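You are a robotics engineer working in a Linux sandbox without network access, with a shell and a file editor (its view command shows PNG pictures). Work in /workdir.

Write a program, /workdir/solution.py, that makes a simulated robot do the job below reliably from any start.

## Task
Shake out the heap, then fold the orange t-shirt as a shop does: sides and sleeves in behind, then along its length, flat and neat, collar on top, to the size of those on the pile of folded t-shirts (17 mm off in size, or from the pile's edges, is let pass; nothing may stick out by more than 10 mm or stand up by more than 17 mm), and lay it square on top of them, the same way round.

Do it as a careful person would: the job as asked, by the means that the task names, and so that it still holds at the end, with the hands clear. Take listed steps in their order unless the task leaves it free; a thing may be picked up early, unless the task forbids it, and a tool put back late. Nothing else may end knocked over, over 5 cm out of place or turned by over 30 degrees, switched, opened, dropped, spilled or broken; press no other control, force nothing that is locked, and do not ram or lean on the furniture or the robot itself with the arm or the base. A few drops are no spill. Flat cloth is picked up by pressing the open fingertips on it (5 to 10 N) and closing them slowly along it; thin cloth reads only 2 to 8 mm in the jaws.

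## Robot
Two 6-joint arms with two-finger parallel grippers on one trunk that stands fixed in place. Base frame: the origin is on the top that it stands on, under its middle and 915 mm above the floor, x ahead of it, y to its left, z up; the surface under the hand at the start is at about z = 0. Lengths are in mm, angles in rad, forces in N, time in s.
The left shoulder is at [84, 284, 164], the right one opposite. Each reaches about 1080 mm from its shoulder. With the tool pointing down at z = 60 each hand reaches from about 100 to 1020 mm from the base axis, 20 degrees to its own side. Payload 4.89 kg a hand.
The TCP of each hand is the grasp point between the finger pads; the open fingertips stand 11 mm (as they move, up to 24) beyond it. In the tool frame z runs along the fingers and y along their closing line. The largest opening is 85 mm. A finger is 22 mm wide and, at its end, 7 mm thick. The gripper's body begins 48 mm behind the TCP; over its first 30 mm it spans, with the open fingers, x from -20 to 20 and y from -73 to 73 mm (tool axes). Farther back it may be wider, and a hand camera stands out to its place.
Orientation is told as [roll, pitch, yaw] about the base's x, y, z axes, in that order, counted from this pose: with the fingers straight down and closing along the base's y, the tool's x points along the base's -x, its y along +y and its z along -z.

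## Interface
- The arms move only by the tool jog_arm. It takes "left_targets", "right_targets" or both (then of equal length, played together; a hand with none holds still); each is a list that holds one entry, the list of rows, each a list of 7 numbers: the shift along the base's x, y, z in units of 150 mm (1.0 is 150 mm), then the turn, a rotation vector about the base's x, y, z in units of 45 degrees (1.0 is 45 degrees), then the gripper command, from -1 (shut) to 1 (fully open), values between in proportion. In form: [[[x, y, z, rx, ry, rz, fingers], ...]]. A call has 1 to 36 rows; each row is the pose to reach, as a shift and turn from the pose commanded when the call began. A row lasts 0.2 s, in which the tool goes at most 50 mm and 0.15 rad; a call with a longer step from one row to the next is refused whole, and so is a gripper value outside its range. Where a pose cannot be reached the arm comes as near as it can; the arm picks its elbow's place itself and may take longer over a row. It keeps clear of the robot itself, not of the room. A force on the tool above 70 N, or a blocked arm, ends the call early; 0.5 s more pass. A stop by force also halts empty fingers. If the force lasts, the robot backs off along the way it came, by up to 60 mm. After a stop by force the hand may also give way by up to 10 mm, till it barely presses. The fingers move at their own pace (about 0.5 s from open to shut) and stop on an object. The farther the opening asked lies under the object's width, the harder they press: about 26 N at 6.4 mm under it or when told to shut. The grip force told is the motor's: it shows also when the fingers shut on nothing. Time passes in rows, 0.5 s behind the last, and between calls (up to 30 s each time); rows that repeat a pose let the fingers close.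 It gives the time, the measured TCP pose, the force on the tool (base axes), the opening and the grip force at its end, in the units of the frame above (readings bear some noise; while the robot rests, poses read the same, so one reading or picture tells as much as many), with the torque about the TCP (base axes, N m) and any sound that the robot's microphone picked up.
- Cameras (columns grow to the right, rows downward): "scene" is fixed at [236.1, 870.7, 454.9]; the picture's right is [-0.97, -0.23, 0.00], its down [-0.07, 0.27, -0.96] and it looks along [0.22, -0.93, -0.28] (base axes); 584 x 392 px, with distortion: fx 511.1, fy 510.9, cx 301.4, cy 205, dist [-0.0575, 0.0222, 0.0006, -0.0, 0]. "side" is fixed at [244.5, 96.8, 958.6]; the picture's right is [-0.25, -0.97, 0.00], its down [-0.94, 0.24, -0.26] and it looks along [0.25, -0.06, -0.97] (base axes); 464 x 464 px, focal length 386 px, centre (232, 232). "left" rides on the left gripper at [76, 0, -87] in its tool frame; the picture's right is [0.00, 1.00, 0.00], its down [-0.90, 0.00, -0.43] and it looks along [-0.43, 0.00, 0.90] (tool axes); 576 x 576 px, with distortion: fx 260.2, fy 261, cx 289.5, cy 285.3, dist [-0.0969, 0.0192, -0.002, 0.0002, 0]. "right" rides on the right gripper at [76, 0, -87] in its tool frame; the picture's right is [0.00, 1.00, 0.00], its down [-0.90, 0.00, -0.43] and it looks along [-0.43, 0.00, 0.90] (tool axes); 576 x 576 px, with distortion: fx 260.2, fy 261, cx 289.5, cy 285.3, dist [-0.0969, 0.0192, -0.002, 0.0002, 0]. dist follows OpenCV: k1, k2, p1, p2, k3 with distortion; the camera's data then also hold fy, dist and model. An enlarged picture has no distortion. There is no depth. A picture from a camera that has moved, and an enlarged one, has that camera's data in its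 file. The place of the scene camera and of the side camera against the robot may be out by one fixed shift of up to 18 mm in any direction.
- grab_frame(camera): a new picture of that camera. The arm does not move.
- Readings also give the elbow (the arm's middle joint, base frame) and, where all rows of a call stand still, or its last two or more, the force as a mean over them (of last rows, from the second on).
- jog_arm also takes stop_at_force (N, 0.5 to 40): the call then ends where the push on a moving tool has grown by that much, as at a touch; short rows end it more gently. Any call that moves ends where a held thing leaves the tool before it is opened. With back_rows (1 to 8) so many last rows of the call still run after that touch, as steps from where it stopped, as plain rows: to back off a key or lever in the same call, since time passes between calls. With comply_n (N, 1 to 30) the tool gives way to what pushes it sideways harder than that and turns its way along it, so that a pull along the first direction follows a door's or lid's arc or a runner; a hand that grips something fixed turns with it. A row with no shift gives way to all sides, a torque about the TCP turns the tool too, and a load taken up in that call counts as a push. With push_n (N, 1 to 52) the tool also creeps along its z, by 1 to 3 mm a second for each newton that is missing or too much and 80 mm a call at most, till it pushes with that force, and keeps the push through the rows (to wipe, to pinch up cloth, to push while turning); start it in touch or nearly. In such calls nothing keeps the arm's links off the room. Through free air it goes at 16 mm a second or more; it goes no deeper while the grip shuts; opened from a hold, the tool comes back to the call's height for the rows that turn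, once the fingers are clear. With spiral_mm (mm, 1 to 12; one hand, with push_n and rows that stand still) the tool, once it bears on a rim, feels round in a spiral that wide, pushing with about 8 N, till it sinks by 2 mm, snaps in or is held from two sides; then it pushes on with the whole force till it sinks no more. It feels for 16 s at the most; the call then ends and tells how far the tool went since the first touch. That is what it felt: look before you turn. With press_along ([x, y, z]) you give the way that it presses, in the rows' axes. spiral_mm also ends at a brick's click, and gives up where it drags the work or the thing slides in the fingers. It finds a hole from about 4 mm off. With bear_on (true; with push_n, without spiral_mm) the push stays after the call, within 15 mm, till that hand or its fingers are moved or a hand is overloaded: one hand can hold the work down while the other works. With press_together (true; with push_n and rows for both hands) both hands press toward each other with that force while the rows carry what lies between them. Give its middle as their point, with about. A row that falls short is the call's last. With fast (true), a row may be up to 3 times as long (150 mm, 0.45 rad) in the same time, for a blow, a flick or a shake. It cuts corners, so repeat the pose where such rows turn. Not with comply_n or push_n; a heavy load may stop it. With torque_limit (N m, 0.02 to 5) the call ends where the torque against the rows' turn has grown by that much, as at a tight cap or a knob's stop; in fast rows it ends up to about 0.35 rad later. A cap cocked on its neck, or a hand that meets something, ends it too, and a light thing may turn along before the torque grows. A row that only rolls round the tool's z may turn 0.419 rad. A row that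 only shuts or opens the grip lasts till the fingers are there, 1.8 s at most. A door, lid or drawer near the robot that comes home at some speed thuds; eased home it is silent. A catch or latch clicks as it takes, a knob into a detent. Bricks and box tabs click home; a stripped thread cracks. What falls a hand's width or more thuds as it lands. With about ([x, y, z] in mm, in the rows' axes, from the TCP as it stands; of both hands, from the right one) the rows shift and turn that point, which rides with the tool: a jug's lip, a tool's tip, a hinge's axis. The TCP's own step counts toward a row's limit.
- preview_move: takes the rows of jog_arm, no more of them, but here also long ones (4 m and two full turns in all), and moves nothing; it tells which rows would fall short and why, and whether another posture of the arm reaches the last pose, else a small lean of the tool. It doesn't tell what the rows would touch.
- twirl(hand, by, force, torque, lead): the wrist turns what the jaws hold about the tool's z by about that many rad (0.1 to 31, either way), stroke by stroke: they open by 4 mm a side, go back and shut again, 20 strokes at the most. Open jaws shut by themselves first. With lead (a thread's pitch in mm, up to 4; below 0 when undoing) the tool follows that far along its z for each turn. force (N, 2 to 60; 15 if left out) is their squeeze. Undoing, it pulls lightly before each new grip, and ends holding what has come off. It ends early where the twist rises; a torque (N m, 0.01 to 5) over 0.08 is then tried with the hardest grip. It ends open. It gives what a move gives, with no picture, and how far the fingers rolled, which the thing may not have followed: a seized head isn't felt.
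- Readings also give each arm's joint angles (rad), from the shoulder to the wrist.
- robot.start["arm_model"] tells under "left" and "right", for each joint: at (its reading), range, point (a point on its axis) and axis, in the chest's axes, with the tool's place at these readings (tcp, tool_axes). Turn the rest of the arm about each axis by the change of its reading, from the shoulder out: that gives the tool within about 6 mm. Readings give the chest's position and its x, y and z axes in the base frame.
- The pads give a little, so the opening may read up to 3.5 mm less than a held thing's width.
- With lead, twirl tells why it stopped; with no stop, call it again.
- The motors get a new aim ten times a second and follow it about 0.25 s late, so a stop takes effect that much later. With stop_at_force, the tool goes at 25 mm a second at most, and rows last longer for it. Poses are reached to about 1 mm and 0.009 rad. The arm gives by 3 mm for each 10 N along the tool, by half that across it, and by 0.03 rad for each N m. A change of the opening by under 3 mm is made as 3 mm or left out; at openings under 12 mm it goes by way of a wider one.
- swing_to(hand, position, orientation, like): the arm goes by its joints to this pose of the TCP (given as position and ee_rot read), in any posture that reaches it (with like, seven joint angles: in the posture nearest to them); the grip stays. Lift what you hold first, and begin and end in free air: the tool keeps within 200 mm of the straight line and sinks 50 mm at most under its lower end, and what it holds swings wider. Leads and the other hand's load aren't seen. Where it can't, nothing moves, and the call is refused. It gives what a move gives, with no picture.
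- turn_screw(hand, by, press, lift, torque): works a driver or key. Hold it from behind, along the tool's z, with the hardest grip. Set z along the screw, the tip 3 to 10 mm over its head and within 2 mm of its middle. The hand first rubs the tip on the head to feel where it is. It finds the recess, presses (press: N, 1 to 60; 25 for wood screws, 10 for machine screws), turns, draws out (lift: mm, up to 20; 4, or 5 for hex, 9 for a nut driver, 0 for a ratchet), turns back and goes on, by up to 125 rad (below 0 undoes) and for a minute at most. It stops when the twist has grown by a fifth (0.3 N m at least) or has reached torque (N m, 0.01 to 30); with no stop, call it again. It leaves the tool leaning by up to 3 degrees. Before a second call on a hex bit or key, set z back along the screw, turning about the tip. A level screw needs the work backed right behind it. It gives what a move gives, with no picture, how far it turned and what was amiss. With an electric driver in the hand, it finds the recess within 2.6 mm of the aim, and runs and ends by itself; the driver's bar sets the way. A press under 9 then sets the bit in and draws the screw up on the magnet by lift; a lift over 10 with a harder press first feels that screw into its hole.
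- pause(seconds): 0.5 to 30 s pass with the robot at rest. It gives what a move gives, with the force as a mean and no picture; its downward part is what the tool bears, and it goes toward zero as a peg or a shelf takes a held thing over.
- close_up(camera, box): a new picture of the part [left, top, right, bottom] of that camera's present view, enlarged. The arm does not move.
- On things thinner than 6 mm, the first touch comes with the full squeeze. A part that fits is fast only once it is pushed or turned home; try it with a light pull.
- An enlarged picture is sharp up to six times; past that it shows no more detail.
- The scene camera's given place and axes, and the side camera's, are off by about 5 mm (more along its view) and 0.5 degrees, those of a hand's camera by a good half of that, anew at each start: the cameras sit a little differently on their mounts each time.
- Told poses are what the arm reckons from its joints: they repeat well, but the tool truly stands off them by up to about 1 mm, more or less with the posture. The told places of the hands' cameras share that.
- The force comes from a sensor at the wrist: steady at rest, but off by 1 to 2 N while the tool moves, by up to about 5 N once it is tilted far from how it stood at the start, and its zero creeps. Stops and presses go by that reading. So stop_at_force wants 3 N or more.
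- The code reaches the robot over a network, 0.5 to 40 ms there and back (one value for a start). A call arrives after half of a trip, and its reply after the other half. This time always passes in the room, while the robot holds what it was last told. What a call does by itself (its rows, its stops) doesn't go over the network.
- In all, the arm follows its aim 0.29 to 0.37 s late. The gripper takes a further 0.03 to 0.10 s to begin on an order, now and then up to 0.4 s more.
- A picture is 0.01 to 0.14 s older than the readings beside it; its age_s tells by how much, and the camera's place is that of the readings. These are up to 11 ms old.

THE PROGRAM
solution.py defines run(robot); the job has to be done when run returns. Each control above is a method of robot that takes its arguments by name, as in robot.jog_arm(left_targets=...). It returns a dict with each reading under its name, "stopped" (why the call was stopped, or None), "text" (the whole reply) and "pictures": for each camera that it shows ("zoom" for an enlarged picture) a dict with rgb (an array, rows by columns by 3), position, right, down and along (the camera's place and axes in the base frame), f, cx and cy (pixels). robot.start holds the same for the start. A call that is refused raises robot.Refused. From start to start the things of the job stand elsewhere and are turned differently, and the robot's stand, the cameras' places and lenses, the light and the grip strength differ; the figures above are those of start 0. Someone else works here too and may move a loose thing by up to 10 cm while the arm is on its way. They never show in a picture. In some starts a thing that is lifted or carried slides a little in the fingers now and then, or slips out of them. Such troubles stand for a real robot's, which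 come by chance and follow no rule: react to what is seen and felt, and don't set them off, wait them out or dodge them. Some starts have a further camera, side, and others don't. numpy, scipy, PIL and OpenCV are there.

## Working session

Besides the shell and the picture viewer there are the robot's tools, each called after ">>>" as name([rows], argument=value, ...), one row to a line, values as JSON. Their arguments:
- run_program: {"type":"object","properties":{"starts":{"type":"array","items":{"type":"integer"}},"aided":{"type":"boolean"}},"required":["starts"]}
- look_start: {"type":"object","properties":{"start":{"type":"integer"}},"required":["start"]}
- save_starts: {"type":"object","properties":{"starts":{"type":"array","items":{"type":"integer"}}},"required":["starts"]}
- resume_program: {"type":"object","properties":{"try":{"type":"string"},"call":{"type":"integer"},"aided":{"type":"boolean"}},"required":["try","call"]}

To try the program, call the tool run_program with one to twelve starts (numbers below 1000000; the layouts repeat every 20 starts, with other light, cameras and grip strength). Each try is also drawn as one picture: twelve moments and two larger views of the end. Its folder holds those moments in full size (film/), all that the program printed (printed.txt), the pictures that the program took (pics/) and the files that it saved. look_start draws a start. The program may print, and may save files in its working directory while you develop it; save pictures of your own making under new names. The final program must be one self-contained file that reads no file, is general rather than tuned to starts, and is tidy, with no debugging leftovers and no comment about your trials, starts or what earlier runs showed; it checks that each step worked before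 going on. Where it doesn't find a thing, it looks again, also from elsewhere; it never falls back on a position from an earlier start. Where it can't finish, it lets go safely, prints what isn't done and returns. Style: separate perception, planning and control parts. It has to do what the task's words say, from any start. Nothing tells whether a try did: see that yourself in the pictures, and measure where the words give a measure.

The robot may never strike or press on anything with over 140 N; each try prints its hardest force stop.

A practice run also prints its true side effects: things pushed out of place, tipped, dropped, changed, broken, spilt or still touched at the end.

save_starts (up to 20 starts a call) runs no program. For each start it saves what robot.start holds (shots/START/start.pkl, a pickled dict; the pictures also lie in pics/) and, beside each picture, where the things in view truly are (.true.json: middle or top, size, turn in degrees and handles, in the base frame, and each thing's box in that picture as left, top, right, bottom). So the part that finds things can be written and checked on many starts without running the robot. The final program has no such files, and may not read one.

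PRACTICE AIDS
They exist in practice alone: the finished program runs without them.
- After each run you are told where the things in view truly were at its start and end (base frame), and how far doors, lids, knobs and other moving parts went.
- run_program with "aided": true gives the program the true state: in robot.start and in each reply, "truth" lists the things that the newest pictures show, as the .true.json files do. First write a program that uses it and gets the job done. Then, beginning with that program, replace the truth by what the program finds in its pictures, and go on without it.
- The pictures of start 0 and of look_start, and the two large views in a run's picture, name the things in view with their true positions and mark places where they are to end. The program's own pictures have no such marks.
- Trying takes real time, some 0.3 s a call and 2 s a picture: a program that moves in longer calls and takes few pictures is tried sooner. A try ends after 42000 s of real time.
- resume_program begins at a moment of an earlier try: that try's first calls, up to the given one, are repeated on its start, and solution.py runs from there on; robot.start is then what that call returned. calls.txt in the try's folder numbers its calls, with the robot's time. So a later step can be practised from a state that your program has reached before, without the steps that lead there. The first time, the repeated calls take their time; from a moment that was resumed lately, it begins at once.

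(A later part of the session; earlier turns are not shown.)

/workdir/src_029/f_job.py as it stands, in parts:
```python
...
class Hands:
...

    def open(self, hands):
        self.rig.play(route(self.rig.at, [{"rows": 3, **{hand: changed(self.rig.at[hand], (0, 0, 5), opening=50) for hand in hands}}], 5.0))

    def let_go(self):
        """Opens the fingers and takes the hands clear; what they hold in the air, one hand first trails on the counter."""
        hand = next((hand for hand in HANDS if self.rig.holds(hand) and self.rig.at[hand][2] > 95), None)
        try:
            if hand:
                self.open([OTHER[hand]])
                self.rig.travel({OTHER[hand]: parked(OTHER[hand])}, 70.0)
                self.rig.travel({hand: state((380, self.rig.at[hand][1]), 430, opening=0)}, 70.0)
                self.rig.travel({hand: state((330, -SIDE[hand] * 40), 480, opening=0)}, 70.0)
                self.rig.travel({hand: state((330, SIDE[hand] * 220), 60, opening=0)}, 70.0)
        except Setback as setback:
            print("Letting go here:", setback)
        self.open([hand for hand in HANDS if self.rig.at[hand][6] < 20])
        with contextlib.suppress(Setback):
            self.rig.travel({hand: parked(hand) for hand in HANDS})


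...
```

```bash
cd /workdir && sed -i 's/def open(self, hands)/def loosen(self, hands)/; s/self\.open(/self.loosen(/g' src/f_job.py && grep -n "open(" src/*.py dev/hooks*.py 2>/dev/null | head; ./build.sh; python3 dev/mock.py 20 | tail -2; ./build.sh final && rm -rf src_029 && cp -r src src_029; cat src/b_cam.py
```

```text
dev/hooks.py:4:    with open("log.txt", "a") as f: print(*a, file=f)
dev/hooks.py:58:    p = json.load(open(path[:-4] + ".json")); p["rgb"] = cv2.imread(path)[:, :, ::-1].copy()
1737 solution.py
END
clock 176 calls 106 cpu 18
1592 solution.py
# ---------------------------------------------------------------- perception

def project(picture, points):
    """The pixels of points in a picture; far outside it for points that it cannot show."""
    d = np.asarray(points, float) - picture["position"]
    depth = d @ np.asarray(picture["along"], float)
    x, y = (d @ np.asarray(picture[axis], float) / np.maximum(depth, 1.0) for axis in ("right", "down"))
    r2 = x * x + y * y
    hidden = (depth <= 1) | (r2 > 3.5)
    if picture.get("dist") is not None:
        k1, k2, p1, p2, k3 = picture["dist"]
        k = 1 + r2 * (k1 + r2 * (k2 + r2 * k3))
        x, y = x * k + 2 * p1 * x * y + p2 * (r2 + 2 * x * x), y * k + p1 * (r2 + 2 * y * y) + 2 * p2 * x * y
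    pixels = np.stack([picture["f"] * x + picture["cx"], picture.get("fy", picture["f"]) * y + picture["cy"]], -1)
    return np.where(hidden[..., None], -1e4, pixels)


class Grid:
    """A part of the counter, divided into cells, as seen from straight above."""

    def __init__(self, x_range, y_range, cell=2.0):
        self.corner, self.cell = np.array([x_range[1], y_range[1]], float), cell
        self.shape = (round(np.ptp(x_range) / cell), round(np.ptp(y_range) / cell))
        self.points = self.corner - cell * np.moveaxis(np.indices(self.shape), 0, -1)

    def cells(self, points):
        return (self.corner - points) / self.cell

    def colours(self, picture, z):
        """The picture laid on the level z."""
        pixels = project(picture, np.dstack([self.points, np.full(self.shape, z)])).astype(np.float32)
        return cv2.remap(np.ascontiguousarray(picture["rgb"]), pixels[..., 0], pixels[..., 1], cv2.INTER_LINEAR)

    def view(self, picture, z):
        """The tones on the level z against the counter's (green to red, blue to red, red), and which cells are seen."""
        rgb = self.colours(picture, z)
        seen = rgb.sum(-1) > 45
        tones = np.log(rgb + 3.0) @ np.array([[-1, -1, 1], [1, 0, 0], [0, 1, 0]])
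        counter = tones[seen & (tones[..., 0] > -0.5) & (tones[..., 0] < -0.1)]
        tones -= np.median(counter, 0) if len(counter) else 0
        glaring = rgb[..., 0] > 251  # red at its limit hides how red a thing is
        tones[..., 0] += 4 * glaring * np.minimum(ndi.maximum_filter(tones[..., 0], 3) + 0.04, 0)
        return tones, seen

    def depth(self, mask):
        """How far each cell lies inside a region; negative outside."""
        inner, outer = (cv2.distanceTransform(m.astype(np.uint8), cv2.DIST_L2, 5) for m in (mask, ~mask))
        return np.where(mask, inner - 0.5, 0.5 - outer).clip(-200, 200) * self.cell


def hue(tones):
    """How much greener than the counter a tone is, whatever its saturation."""
    return tones[..., 0] - 0.4 * tones[..., 1]


def orange(tones, seen):
    return ndi.binary_opening(seen & (tones[..., 0] + 2 * hue(tones) < -0.4) & (tones[..., 0] < -0.1), np.ones((2, 2)))


def cool(tones, seen):
    return ndi.binary_opening(seen & (tones[..., 1] - tones[..., 0] > 0.18) & (tones[..., 1] > 0.4) & (tones[..., 2] < -0.3), np.ones((5, 5)))


def largest(mask):
    count, labels, stats, _ = cv2.connectedComponentsWithStats(mask.astype(np.uint8))
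    return labels == 1 + np.argmax(stats[1:, cv2.CC_STAT_AREA]) if count > 1 else mask


def resample(ring, step):
    """Evenly spaced points round a closed outline, counter-clockwise, and their outward normals."""
    if cv2.contourArea(ring.astype(np.float32), True) < 0:
        ring = ring[::-1]
    ring = np.vstack([ring, ring[:1]])
    run = np.r_[0, np.cumsum(np.linalg.norm(np.diff(ring, axis=0), axis=1))]
    at = np.arange(0, run[-1] - step / 2, step)
    points = np.stack([np.interp(at, run, ring[:, k]) for k in (0, 1)], 1)
    along = np.roll(points, -2, 0) - np.roll(points, 2, 0)
    along /= np.linalg.norm(along, axis=1, keepdims=True) + 1e-9
    return points, np.stack([along[:, 1], -along[:, 0]], 1)


class Outline:
    """The orange shirt's silhouette on a level, from one picture or several.

    Its print may close gaps of twice the bridge. Others marks the cells of orange things that are not the shirt;
    what has less than the share purity of the shirt's redness is only its glow.
    """

    def __init__(self, pictures, grid, z=3.0, bridge=50.0, others=np.False_, purity=0.0):
        self.grid, total, weight, printed = grid, 0.0, 1e-6, False
        for picture in pictures:
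            tones, seen = grid.view(picture, z)
            plain, blue = orange(tones, seen) & ~others, tones[..., 1]
            plain &= tones[..., 0] < purity * max(np.median(tones[plain, 0] if plain.any() else 0), -0.48)
            nearby = ndi.binary_fill_holes(grid.depth(grid.depth(plain) > -bridge) > bridge)
            ink = ndi.binary_opening(seen & nearby & ~plain & ((blue > 0.35) | (blue < -0.4)), np.ones((3, 3)))
            cloth = ndi.binary_fill_holes(largest(plain | (nearby & (grid.depth(ink) > -12))))
            total = total + seen * grid.depth(cloth).clip(-15, 15)
            weight = weight + seen
            printed = printed | ((grid.depth(cloth) > 5) & (blue > 0.1))
        self.mask = ndi.binary_fill_holes(largest(total / weight > 0))
        self.points = grid.points[self.mask]
        self.area = len(self.points) * grid.cell ** 2
        if self.area < 12000:
            raise Setback("the shirt is not in view")
        self.middle = self.points.mean(0)
        self.print = grid.points[printed & self.mask]
        self.shows_front = len(self.print) > 80
        self.depths = grid.depth(self.mask)
        ring = max(cv2.findContours(self.mask.astype(np.uint8), cv2.RETR_EXTERNAL, cv2.CHAIN_APPROX_NONE)[0], key=len)
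        self.edge, self.normals = resample(ndi.gaussian_filter1d(grid.points[ring[:, 0, 1], ring[:, 0, 0]], 1.0, 0, mode="wrap"), 6.0)
        self.edge += self.normals * grid.cell / 2

    def depth(self, points):
        cells = np.moveaxis(self.grid.cells(np.asarray(points, float)), -1, 0)
        return ndi.map_coordinates(self.depths, cells.reshape(2, -1), order=1, mode="nearest").reshape(cells.shape[1:])

    def rim(self, inside, out, reach=200.0):
        """Where the outline is left on the way from a point inside it in the direction out."""
        steps = np.arange(0, reach)
        outside = np.nonzero(self.depth(inside + steps[:, None] * out) < 0)[0]
        return inside + out * (steps[outside[0]] if len(outside) else reach)

    def tip(self, point):
        """The outline's point next to a given one, and the way that the cloth points there."""
        end = self.edge[np.argmin(np.linalg.norm(self.edge - point, axis=1))]
        return end, unit(end - self.points[np.linalg.norm(self.points - end, axis=1) < 45].mean(0))

    def tips(self):
        """Points of the outline well apart from each other, first those that stand out farthest and thinnest."""
        crowd, found = cKDTree(self.points).query_ball_point(self.edge, 35, return_length=True), []
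        for point in self.edge[np.argsort(0.5 * crowd - np.linalg.norm(self.edge - self.middle, axis=1))]:
            if all(np.linalg.norm(point - other) > 70 for other in found):
                found.append(point)
        return found

    def filled(self):
        """The points within the outline's convex hull."""
        hull = cv2.convexHull(np.argwhere(self.mask)[:, ::-1].astype(np.int32))
        return self.grid.points[cv2.fillConvexPoly(np.zeros(self.mask.shape, np.uint8), hull, 1) > 0]


# The flat shirt's pattern: u runs across it, v along it from the collar's top.
HALF_PATTERN = np.array([(157, -436), (159, -300), (165, -182), (208, -189), (252, -107), (138, -42), (51, 0), (30, -11)], float)
PATTERN = np.vstack([HALF_PATTERN, HALF_PATTERN[::-1] * [-1, 1]])
HEM_CORNER, SLEEVE_TIP = HALF_PATTERN[[0, 4]]
LENGTH = -HEM_CORNER[1]
EDGE, EDGE_NORMALS = resample(PATTERN, 6.0)
FABRIC = np.array([(u, v) for u in np.arange(-258, 259, 4.0) for v in np.arange(-438, 3, 4.0)
                   if cv2.pointPolygonTest(PATTERN.astype(np.float32), (u, v), False) >= 0])
BODY_EDGE = (abs(EDGE[:, 0]) < 130) | (EDGE[:, 1] < -205)
PRINT = np.array([0.0, -172.0])
CHEST = (abs(FABRIC - PRINT) < [80, 64]).all(1)


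class Lay:
    """The pattern placed on the counter and folded along straight lines."""

    def __init__(self, angle, shift, folds=(), matched=0.0):
        self.angle, self.shift, self.folds, self.matched = angle, np.asarray(shift, float), folds, matched
        self.across, self.up = turn(angle).T

    def flat(self, fabric):
        return np.asarray(fabric, float) @ turn(self.angle).T + self.shift

    def own(self, points):
        return (points - self.shift) @ turn(self.angle)

    def place(self, fabric):
        points = self.flat(fabric)
        for out, level in self.folds:
            points = points - np.clip(2 * (points @ out - level) - 6, 0, None)[..., None] * out
        return points

    def layered(self, site, radius):
        """Whether a site of the pattern is folded away, or other parts are folded over or under it."""
        near = np.linalg.norm(self.place(FABRIC) - self.flat(site), axis=1) < radius
        strangers = np.count_nonzero(near & (np.linalg.norm(FABRIC - site, axis=1) > radius + 20))
        return strangers > 14 or np.linalg.norm(self.place(site) - self.flat(site)) > 10


def likely_lays(outline):
    """Placings of the pattern that many of the outline's points vote for."""
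    between = heading(outline.normals.T)[:, None] - heading(EDGE_NORMALS.T)
    pivot, angles = np.array([0, -LENGTH / 2]), np.radians(np.arange(0, 360, 3))
    votes = np.zeros((len(angles), 100, 100), np.float32)
    for k, angle in enumerate(angles):
        i, j = np.nonzero(np.cos(between - angle) > 0.97)
        bins = np.rint((outline.edge[i] - (EDGE[j] - pivot) @ turn(angle).T - outline.middle) / 6 + 50).astype(int)
        np.add.at(votes[k], tuple(bins[((bins >= 0) & (bins < 100)).all(1)].T), 1)
        votes[k] = cv2.GaussianBlur(votes[k], (0, 0), 1.0)
    peaks = np.argwhere((votes == ndi.maximum_filter(votes, (5, 9, 9), mode="wrap")) & (votes > 0.25 * votes.max()))
    peaks = peaks[np.argsort(-votes[tuple(peaks.T)])[:40]]
    return [Lay(angles[k], outline.middle + (np.array([i, j]) - 50) * 6 - turn(angles[k]) @ pivot) for k, i, j in peaks]


def snug(outline, lay):
    """The placing, moved so that the pattern's edge lies best on the outline."""
    tree = cKDTree(outline.edge)
    for reach in (16, 12, 9, 7, 6):
        points = lay.flat(EDGE)
        distance, nearest = tree.query(points)
        near = (distance < reach) & (((EDGE_NORMALS @ turn(lay.angle).T) * outline.normals[nearest]).sum(1) > 0.8)
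        if near.sum() < 8:
            break
        middle, out = points[near].mean(0), outline.normals[nearest[near]]
        arm = points[near] - middle
        slopes = np.c_[out, (arm[:, 0] * out[:, 1] - arm[:, 1] * out[:, 0]) / 100]
        misses = ((outline.edge[nearest[near]] - points[near]) * out).sum(1)
        step = np.linalg.solve(slopes.T @ slopes + 0.5 * np.eye(3), slopes.T @ misses)
        lay = Lay(lay.angle + step[2] / 100, turn(step[2] / 100) @ (lay.shift - middle) + middle + step[:2], (), 6.0 * near.sum())
    return lay


def straight_edges(outline):
    """The outline's straight stretches, which may be folds, as outward normals and levels."""
    lines, ring = [], outline.edge.astype(np.float32)
    for points, slack, least in ((ring, 9, 45), (cv2.convexHull(ring, clockwise=False)[:, 0], 6, 70)):
        corners = cv2.approxPolyDP(points, slack, True)[:, 0]
        for a, b in zip(corners, np.roll(corners, -1, 0)):
            length, out = np.linalg.norm(b - a), -normal(unit(b - a))
            run = (ring - a) @ unit(b - a)
            near = ring[(run > 0) & (run < length) & (abs((ring - a) @ out) < 25) & (outline.normals @ out > 0.85)]
            if length > least and len(near) > 4:
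                line = cv2.fitLine(near, cv2.DIST_HUBER, 0, 0.01, 0.01)[:, 0]
                out = normal(line[:2]) * np.sign(normal(line[:2]) @ out)
                if not any(out @ o > 0.999 and abs(o @ line[2:] - level) < 5 for o, level in lines):
                    lines.append((out, out @ line[2:]))
    return lines


def read_lay(outline):
    """The placing of the pattern, with up to three folds, that explains the outline best."""
    lines, coarse = straight_edges(outline), outline.mask[1::3, 1::3]

    def covered(points):
        cells = np.clip((outline.grid.cells(points - 1) / 3).astype(int), 0, np.array(coarse.shape) - 1)
        mask = np.zeros_like(coarse)
        mask[tuple(cells.T)] = True
        return mask

    def misfit(lay):
        points = lay.place(FABRIC)
        wrong = np.count_nonzero(covered(points) != coarse) + 3 * np.count_nonzero(printed & ~covered(points[CHEST]))
        return 36.0 * wrong + 1200 * len(lay.folds) - 8 * lay.matched

    def with_folds(lay):
        for _ in range(3):
            edge = lay.place(EDGE)
            folded = [Lay(lay.angle, lay.shift, lay.folds + (line,), lay.matched) for line in lines
                      if (edge @ line[0]).max() > line[1] + 18]
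            best = min([lay] + folded, key=misfit)
            if best is lay:
                break
            lay = best
        return lay

    printed = covered(outline.print)
    lays = sorted((snug(outline, lay) for lay in likely_lays(outline)), key=lambda lay: -lay.matched)
    return min(map(with_folds, lays[:20]), key=misfit)


class Block:
    """Something folded to a rectangle: its middle, the way its collar points, its size and top."""

    def __init__(self, middle, up, width, length, top=0.0):
        self.middle, self.up, self.left = middle, up, normal(up)
        self.width, self.length, self.top = width, length, top

    def at(self, along, aside=0.0):
        return self.middle + self.up * along + self.left * aside

    def own(self, points):
        """How far points lie from its middle towards the collar and to the left."""
        return np.moveaxis((points - self.middle) @ np.c_[self.up, self.left], -1, 0)


def box_round(points, up):
    """The rectangle round points whose length runs about along up, turned to fit their sides."""
    def spans(direction):
        return np.percentile(points @ np.c_[direction, normal(direction)], [1.5, 98.5], axis=0)
    up = min((turn(a) @ up for a in np.radians(np.arange(-12, 12.1, 0.5))), key=lambda d: np.prod(np.diff(spans(d), axis=0)))
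    ends = np.percentile(points @ up, [0.02, 99.98]) + [-1, 1]
    sides = spans(up)[:, 1]
    return Block(up * ends.mean() + normal(up) * sides.mean(), up, np.ptp(sides) / 0.97, np.ptp(ends))


COLLAR_POINTS, ROUNDING = 6.0, 7.5  # what a folded shirt's top face lacks of its whole size


def find_pile(pictures, grid):
    """The top shirt of the pile: the cool-coloured rectangle on which the pictures agree."""
    def region(z):
        masks = [cool(*grid.view(picture, z)) for picture in pictures]
        count, labels, stats, _ = cv2.connectedComponentsWithStats(np.all(masks, 0).astype(np.uint8))
        for k in np.argsort(-stats[1:, cv2.CC_STAT_AREA]) + 1:
            points = grid.points[labels == k].astype(np.float32)
            size = sorted(cv2.minAreaRect(points)[1])
            if 140 < size[0] and size[1] < 300 and len(points) * grid.cell ** 2 > 0.8 * np.prod(size):
                either = ndi.binary_propagation(labels == k, mask=np.any(masks, 0) & (grid.depth(labels == k) > -25))
                return len(points) / either.sum(), z, points
        return 0.0, z, None

    agreement, level, points = max(map(region, np.arange(16.0, 80, 4)), key=lambda found: found[0])
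    if agreement < 0.85:
        return None
    _, size, degrees = cv2.minAreaRect(points)
    block = box_round(points, turn(np.radians(degrees) + (size[1] > size[0]) * np.pi / 2)[:, 0])
    along, _ = block.own(points)
    if np.sum(along > block.length / 2 - 16) > np.sum(along < 16 - block.length / 2):
        block = Block(block.middle, -block.up, block.width, block.length)
    return Block(block.at(4), block.up, block.width + 2 * ROUNDING, block.length + COLLAR_POINTS + ROUNDING, level)


def orange_things(pictures, grid, z):
    return grid.depth(np.any([orange(*grid.view(picture, z)) for picture in pictures], 0)) > -4


def things_round(pile, pictures, grid):
    """Points on whatever stands beyond the pile or hangs over its end: no picture shows the counter or the pile behind them."""
    along, aside = pile.own(grid.points)
    beyond = (along > pile.length / 2 - 70) & (along < pile.length / 2 + 150) & (abs(aside) < pile.width / 2 + 40)
    points = []
    for z in (110.0, 150.0):
        views = [grid.view(picture, z) for picture in pictures]
        foreign = [seen & ((abs(hue(tones)) > 0.17) | (tones[..., 2] < -1)) & (grid.depth(cool(tones, seen)) < -6) for tones, seen in views]
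        filled = ndi.binary_opening(np.all(foreign, 0), np.ones((5, 5)))
        points += [(*point, z) for point in grid.points[beyond & filled & ~ndi.binary_erosion(filled, border_value=1)][::2]]
    return np.reshape(points, (-1, 3))


def things_on(grid, pictures, outline):
    """Points on low things that stand on the counter: sharp edges, other than the shirt's, on which two pictures agree above it."""
    sharpness = 0.0
    for z in (30, 38, 46, 54):
        a, b = (np.dstack([ndi.gaussian_filter(np.log(grid.colours(picture, z) + 3.0), (1.3, 1.3, 0), order) for order in ((1, 0, 0), (0, 1, 0))])
                for picture in pictures)
        sharpness = np.maximum(sharpness, np.minimum(np.linalg.norm(a, axis=-1), np.linalg.norm(b, axis=-1)) * ((a * b).sum(-1) > 0))
    labels, _ = ndi.label((sharpness > 2.3 * np.median(sharpness)) & (outline.depth(grid.points) < -35), np.ones((3, 3)))
    edges = (np.bincount(labels.ravel()) > 50)[labels] & (labels > 0)
    points = grid.points[::3, ::3][edges[::3, ::3]]
    return np.c_[points, np.full(len(points), 35.0)]


def side_reach(outline, block, side):
    """How far one side of a folded shirt lies from its middle, row by row up to the shoulder."""
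    along, aside = block.own(outline.points)
    return np.array([(side * aside[abs(along - row) < 6]).max(initial=0) for row in np.arange(15 - block.length / 2, block.length / 2 - 40, 12)])


def ragged(outline, block):
    """How far anything sticks out at the sides of a folded shirt."""
    return max(reach.max() - np.median(reach) for reach in (side_reach(outline, block, side) for side in (1, -1)))


def shoulder_drop(outline, block):
    """How far the corners lie behind the collar; a hem that shows beyond the shoulders fills them."""
    along, aside = block.own(outline.points)
    return along.max() - np.mean([along[side * aside > np.median(side_reach(outline, block, side)) - 12].max() for side in (1, -1)])


def lopsided(outline, block):
    """How much farther one shoulder of a folded shirt reaches than the other, on average."""
    along, aside = block.own(outline.points)
    reaches = [along[abs(aside - line) < 3].max(initial=0) for line in np.linspace(-1, 1, 10) * (block.width / 2 - 15)]
    return abs(np.mean(reaches[:4]) - np.mean(reaches[-4:]))


def hem_line(outline, strip):
    """A point on the hem of a shirt whose sides are folded in."""
    ends = [outline.rim(strip.at(-120, aside), -strip.up) for aside in np.linspace(-70, 70, 8)]
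    return strip.at(np.median(strip.own(np.array(ends))[0]))


def overhangs(outline, pile):
    """How far a shirt reaches beyond each of the pile's four edges."""
    along, aside = pile.own(outline.edge)
    return np.array([along.max(), -along.min(), aside.max(), -aside.min()]) - np.repeat([pile.length, pile.width], 2) / 2


def pile_showing(pictures, grid, laid, z):
    """How far the pile's top shirt is seen to reach out from under a shirt that lies on it."""
    along, aside = laid.own(grid.points)
    beyond = np.maximum(abs(along) - laid.length / 2, abs(aside) - laid.width / 2)
    blue = np.any([cool(*grid.view(picture, z)) for picture in pictures], 0)
    return beyond[ndi.binary_propagation(blue & (beyond < 12), mask=blue)].max(initial=0)


class Relief:
    """How far the top of a folded shirt stands over its middle height: the levels on which close pictures of its weave agree.

    A clear slope from side to side is that of a tilted pile, and does not count.
    """

    def __init__(self, pictures, block, base):
        self.grid = Grid(*(block.middle[:, None] + [-140, 140]), 1.0)
        levels = base + np.arange(3, 58, 1.5)
        scores = np.array([self.agreement(pictures, z) for z in levels])
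        heights = ndi.median_filter(levels[scores.argmax(0)], 5)
        along, aside = block.own(self.grid.points)
        inside = (abs(along) < block.length / 2 - 8) & (abs(aside) < block.width / 2 - 6)
        labels, _ = ndi.label(ndi.binary_opening(inside & (scores.max(0) > 0.3) & (ndi.morphological_gradient(heights, 3) < 3.1), np.ones((3, 3))))
        known = (labels > 0) & (np.bincount(labels.ravel()) > 500)[labels]
        slope = np.polyfit(aside[known], heights[known], 1)[0] if known.any() else 0.0
        self.tilted = abs(slope) > 0.07
        heights = heights - self.tilted * slope * aside
        self.rise = np.where(known, heights - np.median(heights[known]), 0) if known.any() else 0.0 * heights

    def agreement(self, pictures, z):
        def blurred(image, sigma):
            return cv2.GaussianBlur(image, (0, 0), sigma)

        textures = []
        for picture in pictures:
            light = np.log(self.grid.colours(picture, z).sum(-1, dtype=np.float32) + 10)
            detail = blurred(light, 0.8) - blurred(light, 3.0)
            textures.append(detail / np.sqrt(blurred(detail ** 2, 3.0) + 1e-5))
        return blurred(np.min([blurred(a * b, 2.0) for a, b in itertools.combinations(textures, 2)], 0), 2.5)

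    def bumps(self, least):
        """The spots that rise more than that, highest first."""
        rise = self.rise.copy()
        while rise.max() > least:
            spot = self.grid.points[rise == rise.max()][0]
            near = np.linalg.norm(self.grid.points - spot, axis=-1) < 45
            yield self.grid.points[near & (rise > rise.max() - 2)].mean(0)
            rise[near] = 0


def cloth_near(picture, grid, spot, out):
    """Whether the picture shows cloth on the counter round a spot, or a little behind it."""
    along, aside = Block(spot, out, 0, 0).own(grid.points)
    return np.count_nonzero(orange(*grid.view(picture, 3.0)) & (along > -40) & (along < 35) & (abs(aside) < 35)) > 80
```

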